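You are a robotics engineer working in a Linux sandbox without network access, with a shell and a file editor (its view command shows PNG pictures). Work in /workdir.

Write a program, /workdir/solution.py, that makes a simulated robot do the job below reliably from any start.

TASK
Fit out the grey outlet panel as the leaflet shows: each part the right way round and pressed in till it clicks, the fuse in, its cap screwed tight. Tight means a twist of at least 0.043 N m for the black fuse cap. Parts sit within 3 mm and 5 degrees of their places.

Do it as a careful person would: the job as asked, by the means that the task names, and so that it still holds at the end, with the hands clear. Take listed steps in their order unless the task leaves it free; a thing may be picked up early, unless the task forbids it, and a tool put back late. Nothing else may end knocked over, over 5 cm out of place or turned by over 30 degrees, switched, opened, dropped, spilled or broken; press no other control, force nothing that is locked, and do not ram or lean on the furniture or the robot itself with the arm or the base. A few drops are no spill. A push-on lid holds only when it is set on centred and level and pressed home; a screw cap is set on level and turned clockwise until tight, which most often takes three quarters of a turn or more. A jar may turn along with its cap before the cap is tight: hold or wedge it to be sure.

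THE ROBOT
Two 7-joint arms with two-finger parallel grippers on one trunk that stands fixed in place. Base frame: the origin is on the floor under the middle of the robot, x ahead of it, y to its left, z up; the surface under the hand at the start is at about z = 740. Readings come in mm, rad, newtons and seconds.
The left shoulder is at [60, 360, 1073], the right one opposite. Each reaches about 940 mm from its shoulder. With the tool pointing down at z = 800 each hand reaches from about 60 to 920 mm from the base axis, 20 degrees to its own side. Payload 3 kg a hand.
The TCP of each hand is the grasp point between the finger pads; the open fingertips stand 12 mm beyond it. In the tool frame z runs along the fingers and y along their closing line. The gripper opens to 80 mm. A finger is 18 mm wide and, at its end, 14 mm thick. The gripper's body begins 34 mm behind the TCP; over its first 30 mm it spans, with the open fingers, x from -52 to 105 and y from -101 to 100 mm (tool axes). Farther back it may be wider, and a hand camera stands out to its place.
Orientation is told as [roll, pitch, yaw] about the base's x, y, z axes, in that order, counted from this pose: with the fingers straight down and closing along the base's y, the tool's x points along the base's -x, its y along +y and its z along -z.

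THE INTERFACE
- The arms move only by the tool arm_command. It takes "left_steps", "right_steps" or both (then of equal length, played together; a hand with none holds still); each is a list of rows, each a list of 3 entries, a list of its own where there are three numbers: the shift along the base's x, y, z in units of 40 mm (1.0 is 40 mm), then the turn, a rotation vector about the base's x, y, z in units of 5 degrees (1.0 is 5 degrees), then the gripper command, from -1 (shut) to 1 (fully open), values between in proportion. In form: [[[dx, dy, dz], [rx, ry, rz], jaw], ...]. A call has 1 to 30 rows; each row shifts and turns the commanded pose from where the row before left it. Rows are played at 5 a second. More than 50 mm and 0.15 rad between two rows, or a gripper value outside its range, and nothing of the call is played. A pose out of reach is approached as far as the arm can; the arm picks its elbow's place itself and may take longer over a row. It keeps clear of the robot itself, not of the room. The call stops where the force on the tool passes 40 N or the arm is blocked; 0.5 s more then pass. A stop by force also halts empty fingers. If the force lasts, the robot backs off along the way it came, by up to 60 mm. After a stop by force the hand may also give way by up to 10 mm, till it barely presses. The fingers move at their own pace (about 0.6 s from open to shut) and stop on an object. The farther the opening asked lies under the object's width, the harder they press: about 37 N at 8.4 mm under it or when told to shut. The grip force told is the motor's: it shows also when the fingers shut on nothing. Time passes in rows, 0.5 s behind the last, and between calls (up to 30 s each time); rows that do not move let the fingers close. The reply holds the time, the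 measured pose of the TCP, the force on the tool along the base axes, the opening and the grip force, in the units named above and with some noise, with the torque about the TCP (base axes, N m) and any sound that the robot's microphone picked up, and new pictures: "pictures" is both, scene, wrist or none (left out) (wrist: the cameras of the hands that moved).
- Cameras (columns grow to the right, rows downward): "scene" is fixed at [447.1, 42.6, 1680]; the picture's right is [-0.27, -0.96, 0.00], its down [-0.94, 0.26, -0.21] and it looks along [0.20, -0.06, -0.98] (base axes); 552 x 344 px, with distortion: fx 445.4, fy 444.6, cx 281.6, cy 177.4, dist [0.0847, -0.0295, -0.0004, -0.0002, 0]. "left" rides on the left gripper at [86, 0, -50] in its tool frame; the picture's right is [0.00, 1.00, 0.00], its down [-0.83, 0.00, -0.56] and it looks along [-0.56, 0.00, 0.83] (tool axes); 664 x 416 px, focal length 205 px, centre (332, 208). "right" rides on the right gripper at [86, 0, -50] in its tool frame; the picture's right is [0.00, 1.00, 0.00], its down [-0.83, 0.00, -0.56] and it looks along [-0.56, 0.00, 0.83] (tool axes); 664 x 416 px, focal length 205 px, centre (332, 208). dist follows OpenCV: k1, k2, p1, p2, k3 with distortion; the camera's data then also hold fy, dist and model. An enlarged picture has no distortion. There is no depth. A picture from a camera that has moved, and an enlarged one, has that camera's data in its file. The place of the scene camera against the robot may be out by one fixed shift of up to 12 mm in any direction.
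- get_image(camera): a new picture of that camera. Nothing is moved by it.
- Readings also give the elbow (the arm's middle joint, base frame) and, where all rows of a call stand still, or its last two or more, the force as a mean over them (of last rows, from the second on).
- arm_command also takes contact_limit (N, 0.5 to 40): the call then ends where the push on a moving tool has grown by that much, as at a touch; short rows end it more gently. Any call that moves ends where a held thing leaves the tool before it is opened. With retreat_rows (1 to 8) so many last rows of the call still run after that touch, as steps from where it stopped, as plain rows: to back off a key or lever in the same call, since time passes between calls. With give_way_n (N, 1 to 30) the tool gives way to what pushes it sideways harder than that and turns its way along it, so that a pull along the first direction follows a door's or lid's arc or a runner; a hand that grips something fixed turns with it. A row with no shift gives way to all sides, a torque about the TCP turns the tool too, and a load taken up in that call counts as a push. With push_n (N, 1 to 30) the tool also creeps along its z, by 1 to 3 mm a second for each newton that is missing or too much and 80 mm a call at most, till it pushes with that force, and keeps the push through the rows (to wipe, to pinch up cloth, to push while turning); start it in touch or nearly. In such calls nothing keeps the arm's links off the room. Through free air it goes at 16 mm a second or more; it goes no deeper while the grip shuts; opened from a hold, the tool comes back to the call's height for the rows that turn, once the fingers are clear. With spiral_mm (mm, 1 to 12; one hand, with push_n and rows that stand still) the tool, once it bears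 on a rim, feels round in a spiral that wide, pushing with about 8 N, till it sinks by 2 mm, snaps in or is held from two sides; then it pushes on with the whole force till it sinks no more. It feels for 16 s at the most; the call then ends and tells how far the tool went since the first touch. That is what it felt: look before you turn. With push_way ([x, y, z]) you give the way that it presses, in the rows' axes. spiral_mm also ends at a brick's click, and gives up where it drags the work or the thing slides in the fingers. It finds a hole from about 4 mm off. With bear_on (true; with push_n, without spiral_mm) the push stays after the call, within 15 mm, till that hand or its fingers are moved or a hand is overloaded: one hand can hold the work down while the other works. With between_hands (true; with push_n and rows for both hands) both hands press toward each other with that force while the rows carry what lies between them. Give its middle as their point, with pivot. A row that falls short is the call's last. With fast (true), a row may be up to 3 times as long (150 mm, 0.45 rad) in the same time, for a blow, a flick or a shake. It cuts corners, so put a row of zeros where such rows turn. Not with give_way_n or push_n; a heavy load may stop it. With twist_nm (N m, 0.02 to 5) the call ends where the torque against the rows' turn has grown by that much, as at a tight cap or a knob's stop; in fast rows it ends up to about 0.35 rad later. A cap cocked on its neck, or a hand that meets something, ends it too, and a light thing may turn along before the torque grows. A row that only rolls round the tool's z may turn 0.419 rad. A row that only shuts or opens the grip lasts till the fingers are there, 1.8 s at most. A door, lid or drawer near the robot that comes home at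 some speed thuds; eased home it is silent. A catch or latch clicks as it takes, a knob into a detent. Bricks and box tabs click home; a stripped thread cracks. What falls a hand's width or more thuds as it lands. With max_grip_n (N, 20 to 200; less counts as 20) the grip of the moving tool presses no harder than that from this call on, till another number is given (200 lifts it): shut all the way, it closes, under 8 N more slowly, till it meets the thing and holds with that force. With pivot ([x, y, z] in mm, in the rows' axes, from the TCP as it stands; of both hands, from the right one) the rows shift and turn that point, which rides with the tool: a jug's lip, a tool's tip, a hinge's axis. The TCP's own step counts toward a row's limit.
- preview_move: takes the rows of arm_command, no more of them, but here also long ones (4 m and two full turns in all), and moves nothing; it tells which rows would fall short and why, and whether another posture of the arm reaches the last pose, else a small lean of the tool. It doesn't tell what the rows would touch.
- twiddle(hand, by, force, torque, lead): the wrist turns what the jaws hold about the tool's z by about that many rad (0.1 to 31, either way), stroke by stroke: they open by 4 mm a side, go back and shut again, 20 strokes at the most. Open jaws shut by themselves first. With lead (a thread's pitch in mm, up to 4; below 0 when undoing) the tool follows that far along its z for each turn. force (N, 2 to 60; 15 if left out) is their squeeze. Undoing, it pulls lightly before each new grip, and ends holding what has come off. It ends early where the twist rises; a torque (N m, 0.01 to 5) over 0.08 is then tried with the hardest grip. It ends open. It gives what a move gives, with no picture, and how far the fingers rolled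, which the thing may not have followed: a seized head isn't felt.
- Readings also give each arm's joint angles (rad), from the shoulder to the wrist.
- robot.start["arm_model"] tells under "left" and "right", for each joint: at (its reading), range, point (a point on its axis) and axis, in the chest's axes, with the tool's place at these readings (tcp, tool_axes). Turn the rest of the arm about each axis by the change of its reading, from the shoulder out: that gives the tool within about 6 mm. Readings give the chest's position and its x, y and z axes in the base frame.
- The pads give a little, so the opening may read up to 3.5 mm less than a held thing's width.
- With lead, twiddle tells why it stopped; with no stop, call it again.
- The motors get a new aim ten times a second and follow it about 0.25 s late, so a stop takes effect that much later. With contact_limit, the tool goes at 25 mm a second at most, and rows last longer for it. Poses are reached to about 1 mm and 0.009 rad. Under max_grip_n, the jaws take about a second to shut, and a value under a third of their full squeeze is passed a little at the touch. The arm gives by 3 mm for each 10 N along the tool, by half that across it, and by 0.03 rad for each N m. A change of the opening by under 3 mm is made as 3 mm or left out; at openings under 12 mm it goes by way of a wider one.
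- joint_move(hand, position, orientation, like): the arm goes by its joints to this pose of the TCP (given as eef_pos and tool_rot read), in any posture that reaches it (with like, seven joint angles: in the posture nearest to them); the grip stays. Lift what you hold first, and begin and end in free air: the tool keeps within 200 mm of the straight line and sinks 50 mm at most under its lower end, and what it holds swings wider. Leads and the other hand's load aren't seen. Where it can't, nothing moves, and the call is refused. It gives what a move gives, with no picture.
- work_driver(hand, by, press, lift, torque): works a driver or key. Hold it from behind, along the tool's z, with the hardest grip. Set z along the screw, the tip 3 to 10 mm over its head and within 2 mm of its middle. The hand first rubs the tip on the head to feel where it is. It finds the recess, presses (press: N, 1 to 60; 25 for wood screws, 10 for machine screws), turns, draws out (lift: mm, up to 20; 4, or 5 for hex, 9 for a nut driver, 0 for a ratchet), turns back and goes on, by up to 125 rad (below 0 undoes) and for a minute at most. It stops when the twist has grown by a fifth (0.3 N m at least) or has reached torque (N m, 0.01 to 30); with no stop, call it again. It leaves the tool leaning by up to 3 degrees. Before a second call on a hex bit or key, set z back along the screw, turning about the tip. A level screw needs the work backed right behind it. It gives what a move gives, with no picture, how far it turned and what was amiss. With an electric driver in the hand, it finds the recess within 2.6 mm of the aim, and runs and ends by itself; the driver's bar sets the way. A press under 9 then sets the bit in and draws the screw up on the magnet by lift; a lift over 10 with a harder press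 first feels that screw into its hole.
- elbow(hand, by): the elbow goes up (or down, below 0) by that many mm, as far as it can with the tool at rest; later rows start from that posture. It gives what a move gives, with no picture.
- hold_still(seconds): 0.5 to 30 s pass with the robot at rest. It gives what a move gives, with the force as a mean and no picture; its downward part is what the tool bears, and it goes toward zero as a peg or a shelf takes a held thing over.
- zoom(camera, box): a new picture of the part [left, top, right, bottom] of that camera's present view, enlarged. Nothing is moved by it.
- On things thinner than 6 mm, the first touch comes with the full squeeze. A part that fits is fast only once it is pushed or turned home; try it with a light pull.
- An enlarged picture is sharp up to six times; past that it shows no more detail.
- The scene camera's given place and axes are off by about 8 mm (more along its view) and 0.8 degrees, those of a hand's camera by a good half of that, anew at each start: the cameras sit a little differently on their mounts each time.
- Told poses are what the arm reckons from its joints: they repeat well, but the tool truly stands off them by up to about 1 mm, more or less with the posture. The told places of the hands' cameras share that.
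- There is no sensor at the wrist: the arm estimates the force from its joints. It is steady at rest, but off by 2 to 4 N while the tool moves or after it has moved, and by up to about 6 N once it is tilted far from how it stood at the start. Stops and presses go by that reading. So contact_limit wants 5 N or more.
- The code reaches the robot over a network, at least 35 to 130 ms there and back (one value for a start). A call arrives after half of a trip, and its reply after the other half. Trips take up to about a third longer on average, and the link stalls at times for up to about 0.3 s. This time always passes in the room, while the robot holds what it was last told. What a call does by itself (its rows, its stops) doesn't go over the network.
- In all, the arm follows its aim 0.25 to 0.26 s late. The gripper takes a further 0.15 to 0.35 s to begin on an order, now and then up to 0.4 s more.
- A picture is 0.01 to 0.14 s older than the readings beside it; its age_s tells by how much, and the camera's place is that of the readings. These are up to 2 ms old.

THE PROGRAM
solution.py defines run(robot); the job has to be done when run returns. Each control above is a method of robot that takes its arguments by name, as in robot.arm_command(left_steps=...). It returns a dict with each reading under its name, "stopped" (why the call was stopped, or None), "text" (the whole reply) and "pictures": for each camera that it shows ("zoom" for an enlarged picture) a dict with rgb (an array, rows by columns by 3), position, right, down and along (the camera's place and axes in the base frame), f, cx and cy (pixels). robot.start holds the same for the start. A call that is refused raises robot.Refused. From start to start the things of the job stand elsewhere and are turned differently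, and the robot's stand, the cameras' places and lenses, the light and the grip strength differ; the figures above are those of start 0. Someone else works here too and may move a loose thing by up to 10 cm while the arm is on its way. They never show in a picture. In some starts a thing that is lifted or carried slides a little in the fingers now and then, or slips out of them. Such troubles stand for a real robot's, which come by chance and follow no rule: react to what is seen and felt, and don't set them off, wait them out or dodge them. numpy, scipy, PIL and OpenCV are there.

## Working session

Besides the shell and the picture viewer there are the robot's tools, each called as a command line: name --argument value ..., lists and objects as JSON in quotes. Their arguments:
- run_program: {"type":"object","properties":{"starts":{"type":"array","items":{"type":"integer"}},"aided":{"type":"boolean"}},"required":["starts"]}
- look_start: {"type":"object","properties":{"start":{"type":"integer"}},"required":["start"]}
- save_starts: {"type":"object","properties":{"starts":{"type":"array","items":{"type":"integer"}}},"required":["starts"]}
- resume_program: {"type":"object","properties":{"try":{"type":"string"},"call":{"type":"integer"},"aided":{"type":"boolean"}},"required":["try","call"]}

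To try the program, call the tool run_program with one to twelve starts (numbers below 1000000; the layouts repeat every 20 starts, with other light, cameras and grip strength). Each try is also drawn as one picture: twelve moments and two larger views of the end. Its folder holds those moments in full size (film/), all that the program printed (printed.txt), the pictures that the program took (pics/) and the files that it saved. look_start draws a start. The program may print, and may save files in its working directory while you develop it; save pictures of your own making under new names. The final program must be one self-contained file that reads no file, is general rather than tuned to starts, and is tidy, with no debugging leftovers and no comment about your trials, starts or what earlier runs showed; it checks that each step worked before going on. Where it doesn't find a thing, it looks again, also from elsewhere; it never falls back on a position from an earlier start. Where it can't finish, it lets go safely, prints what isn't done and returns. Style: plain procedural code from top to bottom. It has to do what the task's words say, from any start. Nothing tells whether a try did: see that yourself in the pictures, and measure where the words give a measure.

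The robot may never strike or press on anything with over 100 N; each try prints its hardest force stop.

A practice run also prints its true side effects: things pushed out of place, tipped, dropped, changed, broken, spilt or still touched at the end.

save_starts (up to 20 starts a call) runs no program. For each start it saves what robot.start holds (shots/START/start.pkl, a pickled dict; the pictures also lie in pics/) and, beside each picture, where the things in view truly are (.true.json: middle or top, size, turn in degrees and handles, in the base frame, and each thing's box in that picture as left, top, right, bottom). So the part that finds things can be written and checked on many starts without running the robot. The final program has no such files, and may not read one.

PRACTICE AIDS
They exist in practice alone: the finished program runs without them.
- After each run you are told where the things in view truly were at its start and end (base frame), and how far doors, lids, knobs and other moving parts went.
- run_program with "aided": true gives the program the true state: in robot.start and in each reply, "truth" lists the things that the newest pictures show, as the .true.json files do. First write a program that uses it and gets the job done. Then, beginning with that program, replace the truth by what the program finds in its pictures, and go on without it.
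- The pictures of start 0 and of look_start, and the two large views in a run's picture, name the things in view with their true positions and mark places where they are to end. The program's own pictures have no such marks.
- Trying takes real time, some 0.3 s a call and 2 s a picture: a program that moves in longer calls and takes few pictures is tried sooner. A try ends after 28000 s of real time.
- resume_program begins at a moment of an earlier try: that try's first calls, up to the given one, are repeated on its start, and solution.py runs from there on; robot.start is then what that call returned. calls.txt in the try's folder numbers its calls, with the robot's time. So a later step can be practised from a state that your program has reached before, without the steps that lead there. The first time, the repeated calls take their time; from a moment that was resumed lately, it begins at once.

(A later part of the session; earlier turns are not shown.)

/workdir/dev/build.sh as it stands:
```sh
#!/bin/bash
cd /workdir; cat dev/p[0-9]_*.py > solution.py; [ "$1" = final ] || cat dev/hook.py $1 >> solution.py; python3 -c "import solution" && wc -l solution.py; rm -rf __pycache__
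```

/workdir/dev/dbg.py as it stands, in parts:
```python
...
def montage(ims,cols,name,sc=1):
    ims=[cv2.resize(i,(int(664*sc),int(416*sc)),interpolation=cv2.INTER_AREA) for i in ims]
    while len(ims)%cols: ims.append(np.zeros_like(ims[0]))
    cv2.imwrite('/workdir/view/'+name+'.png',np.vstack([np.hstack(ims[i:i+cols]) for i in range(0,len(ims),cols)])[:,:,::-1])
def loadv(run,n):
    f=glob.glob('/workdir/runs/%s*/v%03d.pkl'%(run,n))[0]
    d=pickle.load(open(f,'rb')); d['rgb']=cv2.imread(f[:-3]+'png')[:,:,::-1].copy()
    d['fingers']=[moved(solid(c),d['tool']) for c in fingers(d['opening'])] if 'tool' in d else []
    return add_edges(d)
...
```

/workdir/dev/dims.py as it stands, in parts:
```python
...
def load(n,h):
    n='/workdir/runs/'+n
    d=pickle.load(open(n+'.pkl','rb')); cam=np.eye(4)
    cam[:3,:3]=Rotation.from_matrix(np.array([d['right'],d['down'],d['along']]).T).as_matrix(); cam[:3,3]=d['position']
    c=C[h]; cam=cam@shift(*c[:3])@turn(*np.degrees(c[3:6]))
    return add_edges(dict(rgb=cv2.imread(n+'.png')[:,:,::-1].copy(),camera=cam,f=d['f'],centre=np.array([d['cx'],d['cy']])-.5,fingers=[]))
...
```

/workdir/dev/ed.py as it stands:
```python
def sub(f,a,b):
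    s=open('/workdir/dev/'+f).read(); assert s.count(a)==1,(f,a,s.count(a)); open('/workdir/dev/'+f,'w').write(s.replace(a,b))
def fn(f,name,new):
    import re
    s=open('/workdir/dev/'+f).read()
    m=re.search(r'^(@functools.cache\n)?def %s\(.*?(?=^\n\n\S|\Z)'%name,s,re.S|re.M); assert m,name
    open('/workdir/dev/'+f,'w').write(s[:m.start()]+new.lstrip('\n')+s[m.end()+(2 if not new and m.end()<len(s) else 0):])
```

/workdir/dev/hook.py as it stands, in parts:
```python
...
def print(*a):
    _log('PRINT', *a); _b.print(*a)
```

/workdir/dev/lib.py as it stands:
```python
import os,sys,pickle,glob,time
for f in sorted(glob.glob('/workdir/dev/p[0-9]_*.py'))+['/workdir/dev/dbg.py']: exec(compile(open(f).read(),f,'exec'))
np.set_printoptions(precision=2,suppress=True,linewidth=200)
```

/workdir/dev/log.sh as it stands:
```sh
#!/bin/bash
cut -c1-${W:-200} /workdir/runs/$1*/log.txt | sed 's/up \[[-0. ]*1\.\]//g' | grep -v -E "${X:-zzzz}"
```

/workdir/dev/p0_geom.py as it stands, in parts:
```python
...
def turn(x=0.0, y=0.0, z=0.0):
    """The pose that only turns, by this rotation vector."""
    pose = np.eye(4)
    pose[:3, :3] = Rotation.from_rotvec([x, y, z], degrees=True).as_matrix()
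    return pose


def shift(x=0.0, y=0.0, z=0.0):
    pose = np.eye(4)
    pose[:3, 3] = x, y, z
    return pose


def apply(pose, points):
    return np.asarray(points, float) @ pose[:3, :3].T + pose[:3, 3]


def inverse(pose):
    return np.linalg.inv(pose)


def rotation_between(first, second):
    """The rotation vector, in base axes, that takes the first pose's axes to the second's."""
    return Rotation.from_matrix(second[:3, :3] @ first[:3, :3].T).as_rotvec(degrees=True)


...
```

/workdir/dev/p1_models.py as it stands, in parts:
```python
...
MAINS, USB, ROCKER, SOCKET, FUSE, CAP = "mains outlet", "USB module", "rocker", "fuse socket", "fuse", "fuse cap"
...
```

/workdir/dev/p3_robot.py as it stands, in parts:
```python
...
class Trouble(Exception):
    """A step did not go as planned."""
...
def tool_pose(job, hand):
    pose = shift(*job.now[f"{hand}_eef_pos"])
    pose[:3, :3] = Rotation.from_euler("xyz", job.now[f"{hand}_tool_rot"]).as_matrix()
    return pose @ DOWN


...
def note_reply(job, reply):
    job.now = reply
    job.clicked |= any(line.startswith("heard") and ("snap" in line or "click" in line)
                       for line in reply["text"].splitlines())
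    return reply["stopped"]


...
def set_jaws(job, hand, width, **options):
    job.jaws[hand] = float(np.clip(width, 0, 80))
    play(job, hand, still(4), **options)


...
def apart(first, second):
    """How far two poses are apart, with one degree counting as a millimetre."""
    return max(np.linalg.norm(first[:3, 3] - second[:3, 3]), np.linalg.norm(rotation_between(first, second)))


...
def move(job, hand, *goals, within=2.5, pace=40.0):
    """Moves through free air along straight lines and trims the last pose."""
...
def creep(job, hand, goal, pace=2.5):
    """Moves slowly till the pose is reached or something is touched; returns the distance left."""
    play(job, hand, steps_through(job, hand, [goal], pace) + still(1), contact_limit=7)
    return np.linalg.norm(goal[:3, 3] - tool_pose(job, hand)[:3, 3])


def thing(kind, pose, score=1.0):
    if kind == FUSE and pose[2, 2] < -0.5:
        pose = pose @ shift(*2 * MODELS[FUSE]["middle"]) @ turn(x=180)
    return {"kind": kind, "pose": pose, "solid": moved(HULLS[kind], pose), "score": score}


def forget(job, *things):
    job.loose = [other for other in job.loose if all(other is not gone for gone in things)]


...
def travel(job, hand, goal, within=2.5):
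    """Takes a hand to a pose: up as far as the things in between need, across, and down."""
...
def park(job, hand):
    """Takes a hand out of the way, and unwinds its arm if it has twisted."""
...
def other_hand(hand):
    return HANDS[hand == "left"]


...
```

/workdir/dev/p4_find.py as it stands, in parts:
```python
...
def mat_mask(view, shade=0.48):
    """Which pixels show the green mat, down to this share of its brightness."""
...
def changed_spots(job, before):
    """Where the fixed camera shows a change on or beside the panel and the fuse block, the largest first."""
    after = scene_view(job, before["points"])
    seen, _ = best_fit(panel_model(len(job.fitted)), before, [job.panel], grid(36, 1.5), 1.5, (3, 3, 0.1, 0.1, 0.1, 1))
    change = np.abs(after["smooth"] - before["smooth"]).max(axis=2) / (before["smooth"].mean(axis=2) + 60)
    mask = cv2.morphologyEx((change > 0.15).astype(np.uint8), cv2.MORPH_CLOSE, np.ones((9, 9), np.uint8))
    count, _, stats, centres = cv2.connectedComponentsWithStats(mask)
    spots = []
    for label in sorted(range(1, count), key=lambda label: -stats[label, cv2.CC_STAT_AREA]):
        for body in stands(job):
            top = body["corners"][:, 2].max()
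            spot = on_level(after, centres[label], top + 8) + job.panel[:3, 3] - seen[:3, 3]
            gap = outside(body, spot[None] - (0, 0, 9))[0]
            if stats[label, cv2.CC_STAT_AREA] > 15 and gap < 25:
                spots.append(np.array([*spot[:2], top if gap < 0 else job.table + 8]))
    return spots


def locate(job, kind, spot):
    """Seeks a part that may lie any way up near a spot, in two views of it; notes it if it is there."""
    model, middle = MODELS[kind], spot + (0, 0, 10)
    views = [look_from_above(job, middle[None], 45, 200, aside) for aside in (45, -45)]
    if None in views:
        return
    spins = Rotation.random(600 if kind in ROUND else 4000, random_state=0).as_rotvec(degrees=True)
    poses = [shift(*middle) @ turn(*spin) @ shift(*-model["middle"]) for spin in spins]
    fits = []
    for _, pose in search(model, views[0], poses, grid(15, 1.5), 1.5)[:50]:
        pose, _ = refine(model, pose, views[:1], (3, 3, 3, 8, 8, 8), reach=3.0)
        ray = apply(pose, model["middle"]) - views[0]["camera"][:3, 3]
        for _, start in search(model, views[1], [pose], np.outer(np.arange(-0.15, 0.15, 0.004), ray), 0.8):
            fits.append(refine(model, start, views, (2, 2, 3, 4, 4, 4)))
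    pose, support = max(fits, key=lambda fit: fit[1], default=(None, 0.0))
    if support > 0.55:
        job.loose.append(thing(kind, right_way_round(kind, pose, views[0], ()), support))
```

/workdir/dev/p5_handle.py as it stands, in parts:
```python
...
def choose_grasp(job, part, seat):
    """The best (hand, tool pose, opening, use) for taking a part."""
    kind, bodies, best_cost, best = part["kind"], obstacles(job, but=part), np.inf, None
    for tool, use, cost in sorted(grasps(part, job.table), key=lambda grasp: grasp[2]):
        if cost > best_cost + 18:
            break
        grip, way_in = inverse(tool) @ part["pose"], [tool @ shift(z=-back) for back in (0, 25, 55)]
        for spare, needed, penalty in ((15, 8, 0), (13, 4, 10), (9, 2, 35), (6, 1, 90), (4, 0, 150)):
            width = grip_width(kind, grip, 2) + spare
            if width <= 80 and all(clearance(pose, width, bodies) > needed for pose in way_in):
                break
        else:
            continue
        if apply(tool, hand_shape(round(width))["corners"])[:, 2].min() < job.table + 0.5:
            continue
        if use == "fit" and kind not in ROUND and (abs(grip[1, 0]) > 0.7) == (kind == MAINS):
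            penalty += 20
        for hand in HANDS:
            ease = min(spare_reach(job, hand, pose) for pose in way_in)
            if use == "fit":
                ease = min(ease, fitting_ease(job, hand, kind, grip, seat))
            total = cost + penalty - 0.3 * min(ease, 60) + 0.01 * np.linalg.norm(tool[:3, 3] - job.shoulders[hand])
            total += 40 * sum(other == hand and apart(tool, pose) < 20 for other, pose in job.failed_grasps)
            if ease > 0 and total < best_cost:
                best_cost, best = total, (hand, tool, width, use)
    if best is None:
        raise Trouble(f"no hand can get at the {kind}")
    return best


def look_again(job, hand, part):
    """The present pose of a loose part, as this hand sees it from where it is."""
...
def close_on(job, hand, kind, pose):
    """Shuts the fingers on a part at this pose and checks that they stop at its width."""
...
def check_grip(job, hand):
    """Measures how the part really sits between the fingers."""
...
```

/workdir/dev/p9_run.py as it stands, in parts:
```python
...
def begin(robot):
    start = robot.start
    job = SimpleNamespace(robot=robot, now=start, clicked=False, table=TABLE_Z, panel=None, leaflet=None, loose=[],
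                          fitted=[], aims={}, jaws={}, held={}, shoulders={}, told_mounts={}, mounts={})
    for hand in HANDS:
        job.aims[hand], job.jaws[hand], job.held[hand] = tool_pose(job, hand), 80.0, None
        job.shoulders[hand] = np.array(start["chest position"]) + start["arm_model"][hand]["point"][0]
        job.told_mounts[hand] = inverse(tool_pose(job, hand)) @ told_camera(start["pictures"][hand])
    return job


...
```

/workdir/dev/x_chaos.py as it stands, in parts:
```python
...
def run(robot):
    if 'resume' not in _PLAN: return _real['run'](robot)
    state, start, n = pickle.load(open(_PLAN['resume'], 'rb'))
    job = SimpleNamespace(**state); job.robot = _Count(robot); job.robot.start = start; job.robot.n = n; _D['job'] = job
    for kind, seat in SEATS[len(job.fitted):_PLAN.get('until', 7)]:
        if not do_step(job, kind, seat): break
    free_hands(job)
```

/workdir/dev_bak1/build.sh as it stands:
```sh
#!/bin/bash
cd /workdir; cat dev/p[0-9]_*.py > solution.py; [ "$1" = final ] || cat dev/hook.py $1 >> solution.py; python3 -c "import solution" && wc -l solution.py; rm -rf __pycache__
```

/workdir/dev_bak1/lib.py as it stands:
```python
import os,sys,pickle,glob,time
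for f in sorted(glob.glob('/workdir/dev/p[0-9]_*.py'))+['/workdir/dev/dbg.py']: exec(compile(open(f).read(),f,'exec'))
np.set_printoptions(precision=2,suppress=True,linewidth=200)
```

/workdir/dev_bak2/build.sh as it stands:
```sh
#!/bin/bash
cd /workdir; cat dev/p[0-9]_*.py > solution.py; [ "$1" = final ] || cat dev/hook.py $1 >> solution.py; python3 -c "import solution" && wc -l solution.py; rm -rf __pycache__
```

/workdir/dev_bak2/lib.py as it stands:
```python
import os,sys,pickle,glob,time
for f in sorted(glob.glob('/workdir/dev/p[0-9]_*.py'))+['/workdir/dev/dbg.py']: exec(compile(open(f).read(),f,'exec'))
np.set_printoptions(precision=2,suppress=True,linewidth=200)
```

```bash
cd /workdir; cat > /tmp/e2.py <<'EOF'
exec(open('/workdir/dev/ed.py').read())
sub('p5_handle.py','''            total += 40 * sum(other == hand and apart(tool, pose) < 20 for other, pose in job.failed_grasps)
''','''            total += sum(45 if apart(tool, pose) < 20 else 15 for other, pose in job.failed_grasps
                         if other == hand and np.linalg.norm((tool - pose)[:3, 3]) < 30)
''')
fn('p5_handle.py','pick','''
def take(job, hand, part, planned, width, seat):
    """Lifts a part with this grasp; returns False, without touching it, if it lies too far from where it was seen."""
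    kind = part["kind"]
    park(job, other_hand(hand))
    job.jaws[hand] = width
    travel(job, hand, planned @ shift(z=-55))
    pose = look_again(job, hand, part)
    tool = turn(z=rotation_between(part["pose"], pose)[2]) @ planned
    tool[:3, 3] = apply(pose @ inverse(part["pose"]), planned[:3, 3])
    part.update(thing(kind, pose))
    if apart(tool, planned) > 3.5:
        return False
    move(job, hand, tool @ shift(z=-45))
    if any(creep(job, hand, tool @ shift(z=-back), pace=5) > 2.5 for back in (22, 0)):
        raise Trouble(f"the fingers met something on their way down to the {kind}")
    close_on(job, hand, kind, part["pose"])
    forget(job, part)
    if kind == CAP and np.linalg.norm((pose - seat)[:3, 3]) < 8:
        note_reply(job, job.robot.twiddle(hand=hand, by=-31, force=15, lead=-1.0))
        job.aims[hand] = tool_pose(job, hand)
        set_jaws(job, hand, 0)
    move(job, hand, shift(z=45) @ tool_pose(job, hand), pace=12)
    check_grip(job, hand)
    return True


def pick(job, part, seat):
    """Picks a loose part up; returns the hand and what its grip is good for."""
    for _ in range(3):
        hand, tool, width, use = choose_grasp(job, part, seat)
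        try:
            if take(job, hand, part, tool, width, seat):
                return hand, use
        except Trouble:
            job.failed_grasps.append((hand, tool))
            raise
    raise Trouble(f"the {part['kind']} does not stay in one place")
''')
sub('p9_run.py','''fitted=[], aims={}, jaws={}, held={}, shoulders={}, told_mounts={}, mounts={})''','''fitted=[], failed_grasps=[], aims={}, jaws={}, held={}, shoulders={}, told_mounts={},
                          mounts={})''')
sub('p4_find.py','''    change = np.abs(after["smooth"] - before["smooth"]).max(axis=2) / (before["smooth"].mean(axis=2) + 60)
    mask = cv2.morphologyEx((change > 0.15).astype(np.uint8), cv2.MORPH_CLOSE, np.ones((9, 9), np.uint8))
''','''    old, new, slack = before["smooth"], after["smooth"], np.ones((5, 5), np.uint8)
    change = np.maximum(new - cv2.dilate(old, slack), cv2.erode(old, slack) - new).max(axis=2) / (old.mean(axis=2) + 60)
    mask = ((change > 0.12) & ~mat_mask(after)).astype(np.uint8)
    mask = cv2.morphologyEx(mask, cv2.MORPH_CLOSE, np.ones((9, 9), np.uint8))
''')
sub('p4_find.py','''    if support > 0.55:
        job.loose.append(thing(kind, right''','''    if support > 0.65:
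        job.loose.append(thing(kind, right''')
EOF
python3 /tmp/e2.py; sed -i 's/job = SimpleNamespace(\*\*state);/job = SimpleNamespace(**{"failed_grasps": [], **state});/' dev/x_chaos.py; X='zzzz' W=200 dev/log.sh 023_start13 | grep -E 'changed|locate|STEP|CHAOS'; dev/build.sh
```

```text
[  71 119.1 v26] STEP 0 mains outlet call 60
[  83 139.4 v29] CHAOS drop seat mains outlet (645.9 31.6 798.0 yaw 0.2 )
[ 105 174.5 v33] STEP 1 mains outlet call 92
[ 142 239.2 v44] CHAOS drop panel mains outlet (623.9 42.7 817.1 yaw -0.0 )
[ 164 282.4 v51] changed [array([609.31,  52.32, 775.88]), array([608.34, -19.91, 775.88])]
[ 180 288.3 v53] locate [609.31  52.32 775.88] mains outlet 0.77 (606.0 50.8 789.3 yaw -145.2 up [-0.82 -0.56 -0.11])
[ 244 375.2 v62] STEP 2 USB module call 198
[ 382 577.5 v90] STEP 3 rocker call 307
[ 395 603.5 v93] CHAOS drop panel rocker (652.0 3.6 818.1 yaw 0.2 )
[ 418 649.8 v100] changed [array([640.52, -21.5 , 775.88]), array([689.04,  11.39, 747.88])]
[ 437 656.5 v102] locate [640.52 -21.5  775.88] rocker 0.80 (644.6 -24.2 782.4 yaw 10.4 up [ 0.39 -0.77 -0.5 ])
[ 459 697.3 v104]    reply stopped in row 11 (right hand): the force on the tool changed by as much as was asked; the commanded pose now  []
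[ 515 801.6 v122] changed [array([689.  ,  11.03, 747.88]), array([653.49, -20.78, 775.88]), array([609.46, -22.93, 775.88]), array([619.25,  32.43, 775.88]), array([653.59,  32.45, 775.88]), array([6
[ 534 808.0 v124] locate [689.    11.03 747.88] fuse socket 0.89 (487.0 -219.3 749.6 yaw -98.0 up [ 0.56 -0.82  0.11])
[ 560 834.3 v126] locate [653.49 -20.78 775.88] fuse socket 0.89 (487.0 -219.3 749.6 yaw -98.0 up [ 0.56 -0.82  0.11])
[ 582 853.6 v128] locate [609.46 -22.93 775.88] fuse socket 0.89 (487.0 -219.3 749.6 yaw -98.0 up [ 0.56 -0.82  0.11])
[ 607 876.8 v130] locate [619.25  32.43 775.88] rocker 0.59 (607.3 40.3 790.9 yaw 86.4 up [ 0.26 -0.24 -0.94])
[ 636 937.7 v138] changed [array([689.03,  11.06, 747.88]), array([653.43, -21.02, 775.88]), array([609.52, -22.87, 775.88]), array([600.83, -15.82, 775.88]), array([653.73,  32.6 , 775.88]), array([6
[ 655 944.0 v140] locate [689.03  11.06 747.88] fuse socket 0.89 (487.0 -219.3 749.6 yaw -98.0 up [ 0.56 -0.82  0.11])
[ 680 970.6 v142] locate [653.43 -21.02 775.88] fuse socket 0.89 (487.0 -219.3 749.6 yaw -98.0 up [ 0.56 -0.82  0.11])
[ 700 988.6 v144] locate [609.52 -22.87 775.88] fuse socket 0.89 (487.0 -219.3 749.6 yaw -98.0 up [ 0.56 -0.82  0.11])
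[ 722 1006.4 v146] locate [600.83 -15.82 775.88] fuse socket 0.89 (487.0 -219.3 749.6 yaw -98.0 up [ 0.56 -0.82  0.11])
[ 758 1070.6 v156] changed [array([689.02,  11.19, 747.88]), array([653.5 , -21.4 , 775.88]), array([609.58, -22.86, 775.88]), array([600.83, -15.82, 775.88]), array([653.53,  32.1 , 775.88]), array([
[ 777 1076.9 v158] locate [689.02  11.19 747.88] fuse socket 0.90 (487.0 -219.7 749.2 yaw -97.6 up [ 0.56 -0.82  0.11])
[ 802 1102.9 v160] locate [653.5  -21.4  775.88] fuse socket 0.90 (487.0 -219.7 749.2 yaw -97.6 up [ 0.56 -0.82  0.11])
[ 825 1122.9 v162] locate [609.58 -22.86 775.88] fuse socket 0.90 (487.0 -219.7 749.2 yaw -97.6 up [ 0.56 -0.82  0.11])
[ 848 1141.9 v164] locate [600.83 -15.82 775.88] fuse socket 0.90 (487.0 -219.7 749.2 yaw -97.6 up [ 0.56 -0.82  0.11])
[ 883 1203.8 v174] changed [array([689.04,  11.23, 747.88]), array([653.45, -21.37, 775.88]), array([609.52, -22.87, 775.88]), array([618.67,  31.71, 775.88]), array([653.58,  32.12, 775.88]), array([
[ 901 1210.0 v176] locate [689.04  11.23 747.88] fuse socket 0.90 (487.1 -219.6 749.1 yaw -97.3 up [ 0.56 -0.82  0.11])
[ 925 1235.4 v178] locate [653.45 -21.37 775.88] fuse socket 0.90 (487.1 -219.6 749.1 yaw -97.3 up [ 0.56 -0.82  0.11])
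[ 946 1253.8 v180] locate [609.52 -22.87 775.88] rocker 0.58 (591.0 -31.3 779.4 yaw 129.6 up [-0.97  0.   -0.24])
[ 973 1308.4 v188] changed [array([688.93,  11.11, 747.88]), array([653.47, -21.11, 775.88]), array([609.52, -22.87, 775.88]), array([600.73, -15.9 , 775.88]), array([653.57,  32.26, 775.88]), array([
[ 991 1314.7 v190] locate [688.93  11.11 747.88] fuse socket 0.90 (487.1 -219.6 749.1 yaw -97.3 up [ 0.56 -0.82  0.11])
[1014 1340.0 v192] locate [653.47 -21.11 775.88] fuse socket 0.90 (487.1 -219.6 749.1 yaw -97.3 up [ 0.56 -0.82  0.11])
[1037 1357.9 v194] locate [609.52 -22.87 775.88] fuse socket 0.90 (487.1 -219.6 749.1 yaw -97.3 up [ 0.56 -0.82  0.11])
[1058 1377.5 v196] locate [600.73 -15.9  775.88] fuse socket 0.90 (487.1 -219.6 749.1 yaw -97.3 up [ 0.56 -0.82  0.11])
[1094 1441.1 v206] changed [array([688.99,  11.19, 747.88]), array([653.48, -21.1 , 775.88]), array([609.52, -22.87, 775.88]), array([618.43,  31.57, 775.88]), array([600.89, -15.76, 775.88]), array([
[1111 1447.3 v208] locate [688.99  11.19 747.88] fuse socket 0.90 (487.1 -219.8 749.3 yaw -97.9 up [ 0.56 -0.82  0.11])
[1136 1472.4 v210] locate [653.48 -21.1  775.88] fuse socket 0.90 (487.1 -219.8 749.3 yaw -97.9 up [ 0.56 -0.82  0.11])
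[1158 1491.0 v212] locate [609.52 -22.87 775.88] fuse socket 0.90 (487.1 -219.8 749.3 yaw -97.9 up [ 0.56 -0.82  0.11])
[1186 1515.0 v214] locate [618.43  31.57 775.88] rocker 0.58 (597.4 27.2 779.4 yaw 97.9 up [-0.97 -0.01 -0.24])
[1218 1574.5 v222] changed [array([689.05,  11.27, 747.88]), array([653.5 , -21.23, 775.88]), array([609.52, -22.87, 775.88]), array([618.62,  31.74, 775.88]), array([600.92, -15.73, 775.88]), array([
[1237 1580.8 v224] locate [689.05  11.27 747.88] fuse socket 0.90 (487.1 -219.8 749.3 yaw -97.9 up [ 0.56 -0.82  0.11])
[1263 1608.9 v226] locate [653.5  -21.23 775.88] fuse socket 0.90 (487.1 -219.8 749.3 yaw -97.9 up [ 0.56 -0.82  0.11])
[1286 1629.0 v228] locate [609.52 -22.87 775.88] fuse socket 0.90 (487.1 -219.8 749.3 yaw -97.9 up [ 0.56 -0.82  0.11])
[1310 1653.3 v230] locate [618.62  31.74 775.88] fuse socket 0.90 (487.1 -219.8 749.3 yaw -97.9 up [ 0.56 -0.82  0.11])
1543 solution.py
```

```bash
cd /workdir; cat > /tmp/t1.py <<'EOF'
exec(open('/workdir/dev/lib.py').read())
ims=[]
for a,b in ((42,51),(91,100),(91,122)):
    for aa in range(a-1,a+3):
        d=pickle.load(open(glob.glob('/workdir/runs/023_start13/v%03d.pkl'%aa)[0],'rb'))
        if 'tool' not in d: a=aa;break
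    else:
        for aa in range(a,0,-1):
            d=pickle.load(open(glob.glob('/workdir/runs/023_start13/v%03d.pkl'%aa)[0],'rb'))
            if 'tool' not in d: a=aa;break
    before,after=loadv('023_start13',a),loadv('023_start13',b)
    old, new, slack = before["smooth"], after["smooth"], np.ones((5, 5), np.uint8)
    change = np.maximum(new - cv2.dilate(old, slack), cv2.erode(old, slack) - new).max(axis=2) / (old.mean(axis=2) + 60)
    mask = ((change > 0.12) & ~mat_mask(after)).astype(np.uint8)
    mask = cv2.morphologyEx(mask, cv2.MORPH_CLOSE, np.ones((9, 9), np.uint8))
    print(a,b,cv2.connectedComponentsWithStats(mask)[2][1:].tolist())
    ims+=[before['rgb'],after['rgb'],np.dstack([mask*255]*3)]
montage(ims,3,'m',0.8)
EOF
python3 /tmp/t1.py
```

```text
34 51 [[99, 148, 80, 65, 3277], [221, 194, 11, 4, 27]]
91 100 [[177, 110, 1, 1, 1], [183, 111, 2, 1, 2], [189, 112, 3, 1, 3], [197, 113, 1, 1, 1], [203, 114, 2, 1, 2], [211, 115, 1, 1, 1], [205, 134, 61, 53, 2502]]
91 122 [[177, 110, 2, 1, 2], [182, 111, 3, 1, 3], [190, 112, 2, 1, 2], [197, 113, 1, 1, 1], [203, 114, 2, 1, 2], [211, 115, 1, 1, 1], [218, 116, 1, 1, 1], [242, 129, 1, 1, 1], [260, 131, 3, 2, 3]]
```

View /workdir/view/m.png

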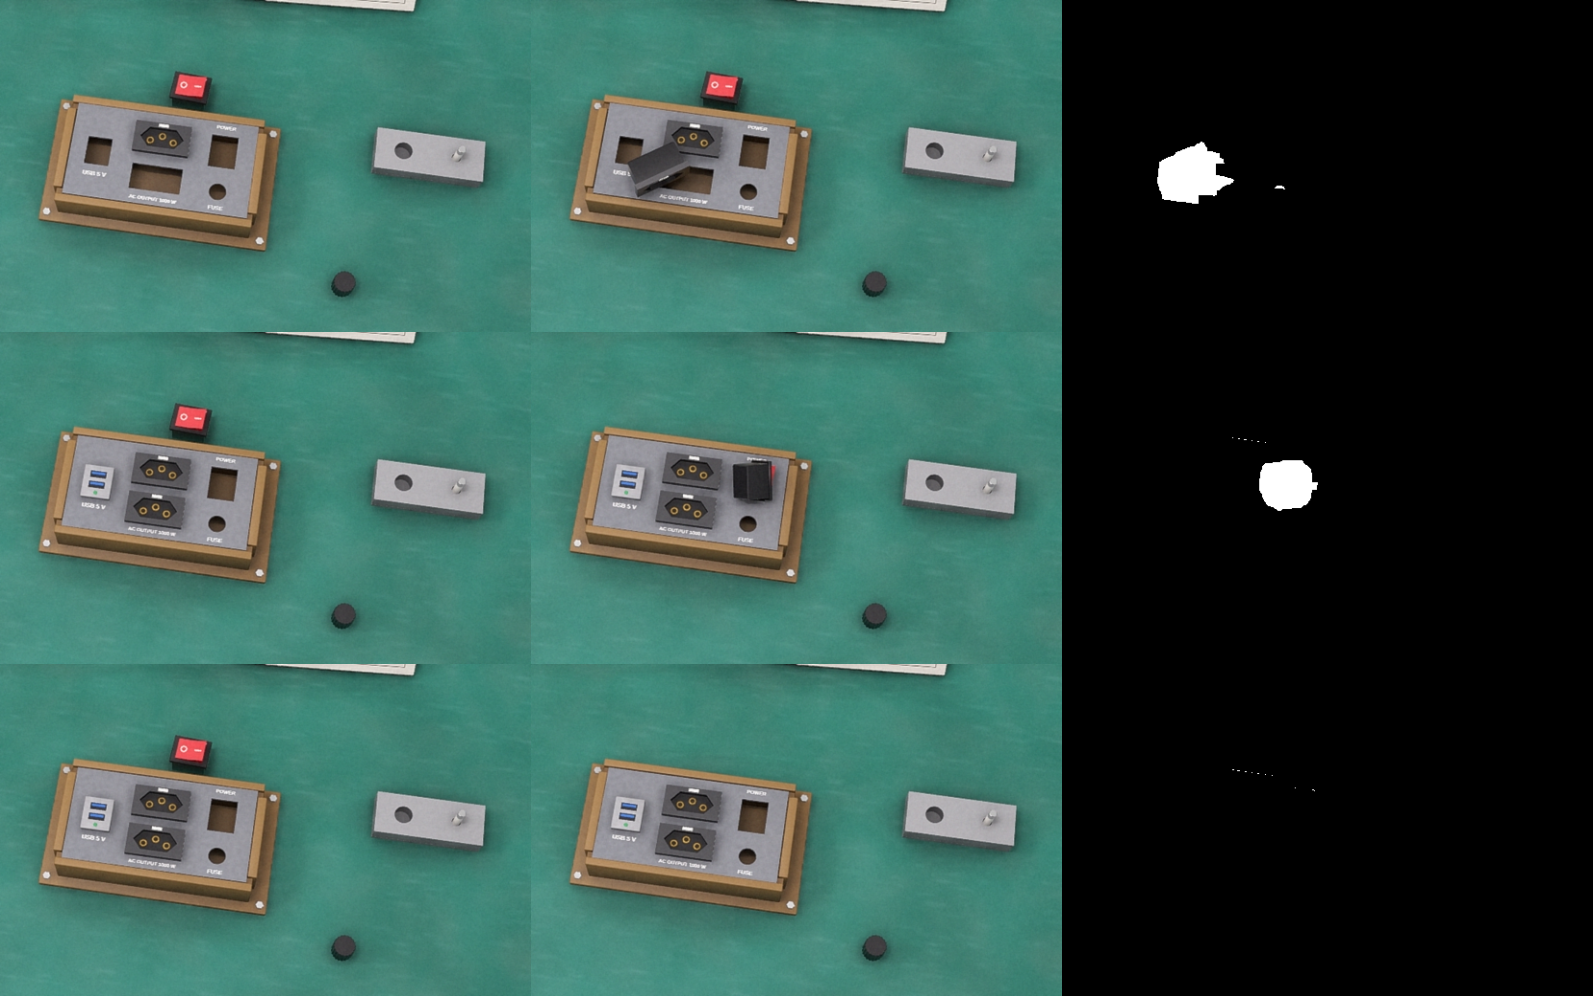

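```bash
cd /workdir; sed -i 's/cv2.CC_STAT_AREA\] > 15 and gap < 25/cv2.CC_STAT_AREA] > 35 and gap < 25/' dev/p4_find.py; dev/build.sh
```

```text
1543 solution.py
```

run_program --starts '[14,15,16,17,18,19]'

```text
start 14: the program ran to its end; ended at 630 s after 282 calls; force stops 0; side effects: none; picture: runs/024_start14/film.png
truly, at the start (base frame, mm): black mains outlet middle [699.0, 148.0, 752.0], turned -96.0 degrees; black mains outlet middle [582.0, 205.0, 752.0], turned -164.0 degrees; grey usb module middle [665.0, 282.0, 752.0], turned -7.0 degrees; red rocker middle [409.0, -291.0, 754.0], turned 33.0 degrees; black fuse socket middle [720.0, -92.0, 749.0], turned -45.0 degrees; black fuse cap middle [570.0, -251.0, 748.0], turned -93.0 degrees; grey outlet panel middle [580.0, -20.0, 775.0], turned -90.0 degrees
truly, at the end (base frame, mm): white cartridge fuse middle [559.0, -68.0, 776.0], turned 90.0 degrees; black mains outlet middle [597.0, -17.0, 768.0], turned -90.0 degrees; black mains outlet middle [563.0, -18.0, 768.0], turned -90.0 degrees; grey usb module middle [580.0, 32.0, 768.0], turned -90.0 degrees; red rocker middle [594.0, -68.0, 771.0], turned -90.0 degrees; black fuse socket middle [559.0, -69.0, 768.0], turned -7.0 degrees; black fuse cap middle [559.0, -69.0, 788.0], turned 117.0 degrees
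The panel is fitted out.

start 15: the program ran to its end; ended at 550 s after 279 calls; force stops 0; side effects: none; picture: runs/024_start15/film.png
truly, at the start (base frame, mm): white cartridge fuse middle [625.0, -212.0, 760.0], turned 90.0 degrees; black mains outlet middle [614.0, 192.0, 752.0], turned -154.0 degrees; black mains outlet middle [730.0, 323.0, 752.0], turned 85.0 degrees; grey usb module middle [667.0, 276.0, 752.0], turned 34.0 degrees; red rocker middle [498.0, -143.0, 754.0], turned 140.0 degrees; black fuse socket middle [447.0, -40.0, 749.0], turned -102.0 degrees; black fuse cap middle [474.0, -96.0, 748.0], turned 12.0 degrees; grey outlet panel middle [580.0, 30.0, 775.0], turned -90.0 degrees; leaflet middle [882.0, 10.0, 873.0], turned -83.0 degrees
truly, at the end (base frame, mm): white cartridge fuse middle [559.0, -19.0, 776.0], turned 90.0 degrees; black mains outlet middle [597.0, 32.0, 768.0], turned -90.0 degrees; black mains outlet middle [563.0, 32.0, 768.0], turned -90.0 degrees; grey usb module middle [580.0, 82.0, 768.0], turned -90.0 degrees; red rocker middle [594.0, -19.0, 771.0], turned -90.0 degrees; black fuse socket middle [559.0, -19.0, 768.0], turned 1.0 degrees; black fuse cap middle [559.0, -19.0, 788.0], turned -27.0 degrees
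The panel is fitted out.

start 16: the program ran to its end; ended at 577 s after 279 calls; force stops 0; side effects: none; picture: runs/024_start16/film.png
truly, at the start (base frame, mm): white cartridge fuse middle [675.0, -212.0, 760.0], turned 90.0 degrees; black mains outlet middle [638.0, 240.0, 752.0], turned -22.0 degrees; black mains outlet middle [750.0, 369.0, 752.0], turned 163.0 degrees; grey usb module middle [770.0, 56.0, 752.0], turned 155.0 degrees; red rocker middle [516.0, 112.0, 754.0], turned 15.0 degrees; black fuse socket middle [544.0, 50.0, 749.0], turned 17.0 degrees; black fuse cap middle [501.0, -54.0, 748.0], turned 165.0 degrees; grey outlet panel middle [630.0, 30.0, 775.0], turned -90.0 degrees
truly, at the end (base frame, mm): white cartridge fuse middle [610.0, -19.0, 777.0], turned -45.0 degrees; black mains outlet middle [650.0, 31.0, 771.0], turned -92.0 degrees; black mains outlet middle [616.0, 32.0, 769.0], turned -92.0 degrees; grey usb module middle [635.0, 81.0, 770.0], turned -92.0 degrees; red rocker middle [646.0, -20.0, 773.0], turned -92.0 degrees; black fuse socket middle [611.0, -19.0, 769.0], turned 2.0 degrees; black fuse cap middle [610.0, -19.0, 788.0], turned 165.0 degrees
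The panel is fitted out.

start 17: the program ran to its end; ended at 681 s after 329 calls; force stops 0; side effects: none; picture: runs/024_start17/film.png
truly, at the start (base frame, mm): white cartridge fuse middle [675.0, -212.0, 760.0], turned 90.0 degrees; black mains outlet middle [762.0, 150.0, 752.0], turned -74.0 degrees; black mains outlet middle [543.0, 146.0, 752.0], turned 14.0 degrees; grey usb module middle [543.0, 90.0, 752.0], turned 172.0 degrees; red rocker middle [554.0, -313.0, 754.0], turned 139.0 degrees; black fuse socket middle [771.0, 79.0, 749.0], turned 125.0 degrees; black fuse cap middle [617.0, -112.0, 748.0], turned 116.0 degrees; grey outlet panel middle [630.0, 30.0, 775.0], turned -90.0 degrees
truly, at the end (base frame, mm): white cartridge fuse middle [609.0, -19.0, 776.0], turned -45.0 degrees; black mains outlet middle [647.0, 32.0, 768.0], turned -90.0 degrees; black mains outlet middle [613.0, 32.0, 768.0], turned -90.0 degrees; grey usb module middle [630.0, 82.0, 768.0], turned -90.0 degrees; red rocker middle [644.0, -19.0, 771.0], turned -90.0 degrees; black fuse socket middle [609.0, -19.0, 768.0], turned 3.0 degrees; black fuse cap middle [609.0, -19.0, 788.0], turned 87.0 degrees
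The mains outlet: the fingers stopped at 0 mm, not on the mains outlet
The fuse: the fuse is no longer where it was seen
The panel is fitted out.

start 18: the program ran to its end; ended at 644 s after 316 calls; force stops 0; side effects: none; picture: runs/024_start18/film.png
truly, at the start (base frame, mm): white cartridge fuse middle [725.0, -262.0, 760.0], turned 90.0 degrees; black mains outlet middle [751.0, 124.0, 752.0], turned 3.0 degrees; black mains outlet middle [801.0, 217.0, 752.0], turned 150.0 degrees; grey usb module middle [576.0, -67.0, 752.0], turned 122.0 degrees; red rocker middle [579.0, -197.0, 754.0], turned -19.0 degrees; black fuse socket middle [679.0, -347.0, 749.0], turned -13.0 degrees; black fuse cap middle [510.0, -68.0, 748.0], turned 104.0 degrees; grey outlet panel middle [680.0, -20.0, 775.0], turned -90.0 degrees
truly, at the end (base frame, mm): white cartridge fuse middle [659.0, -68.0, 776.0], turned 77.0 degrees; black mains outlet middle [697.0, -17.0, 768.0], turned -90.0 degrees; black mains outlet middle [663.0, -17.0, 768.0], turned -90.0 degrees; grey usb module middle [680.0, 33.0, 768.0], turned -90.0 degrees; red rocker middle [694.0, -68.0, 771.0], turned -90.0 degrees; black fuse socket middle [659.0, -68.0, 768.0], turned -16.0 degrees; black fuse cap middle [659.0, -68.0, 788.0], turned 1.0 degrees
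The mains outlet: the mains outlet is no longer where it was seen
The panel is fitted out.

start 19: the program ran to its end; ended at 1230 s after 573 calls; force stops 0; side effects: none; picture: runs/024_start19/film.png
truly, at the start (base frame, mm): white cartridge fuse middle [675.0, -212.0, 760.0], turned 90.0 degrees; black mains outlet middle [774.0, 311.0, 752.0], turned 175.0 degrees; black mains outlet middle [566.0, 394.0, 752.0], turned 16.0 degrees; grey usb module middle [631.0, 302.0, 752.0], turned 71.0 degrees; red rocker middle [725.0, -265.0, 754.0], turned -58.0 degrees; black fuse socket middle [504.0, -63.0, 749.0], turned 42.0 degrees; black fuse cap middle [561.0, -96.0, 748.0], turned -52.0 degrees; grey outlet panel middle [630.0, 30.0, 775.0], turned -90.0 degrees; leaflet middle [897.0, -18.0, 873.0], turned -92.0 degrees
truly, at the end (base frame, mm): black mains outlet middle [647.0, 32.0, 768.0], turned -90.0 degrees; black mains outlet middle [613.0, 32.0, 768.0], turned -90.0 degrees; grey usb module middle [630.0, 82.0, 768.0], turned -90.0 degrees; red rocker middle [644.0, -19.0, 771.0], turned -90.0 degrees; black fuse socket middle [609.0, -19.0, 768.0], turned 2.0 degrees; black fuse cap middle [477.0, -118.0, 749.0], turned 90.0 degrees
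The rocker: the rocker is no longer where it was seen
The fuse cap: the cap does not get tight
The fuse cap: the right hand cannot get to [609. -18. 830.]
The fuse cap: the fuse cap does not stay in one place
The fuse cap: the fuse cap does not stay in one place
The fuse cap: the fuse cap does not stay in one place
The fuse cap: the fuse cap does not stay in one place
The fuse cap: the fuse cap does not stay in one place
The fuse cap: the fuse cap does not stay in one place
The fuse cap: the fuse cap does not stay in one place
The fuse cap: the fuse cap does not stay in one place
Not fitted: fuse cap.
```

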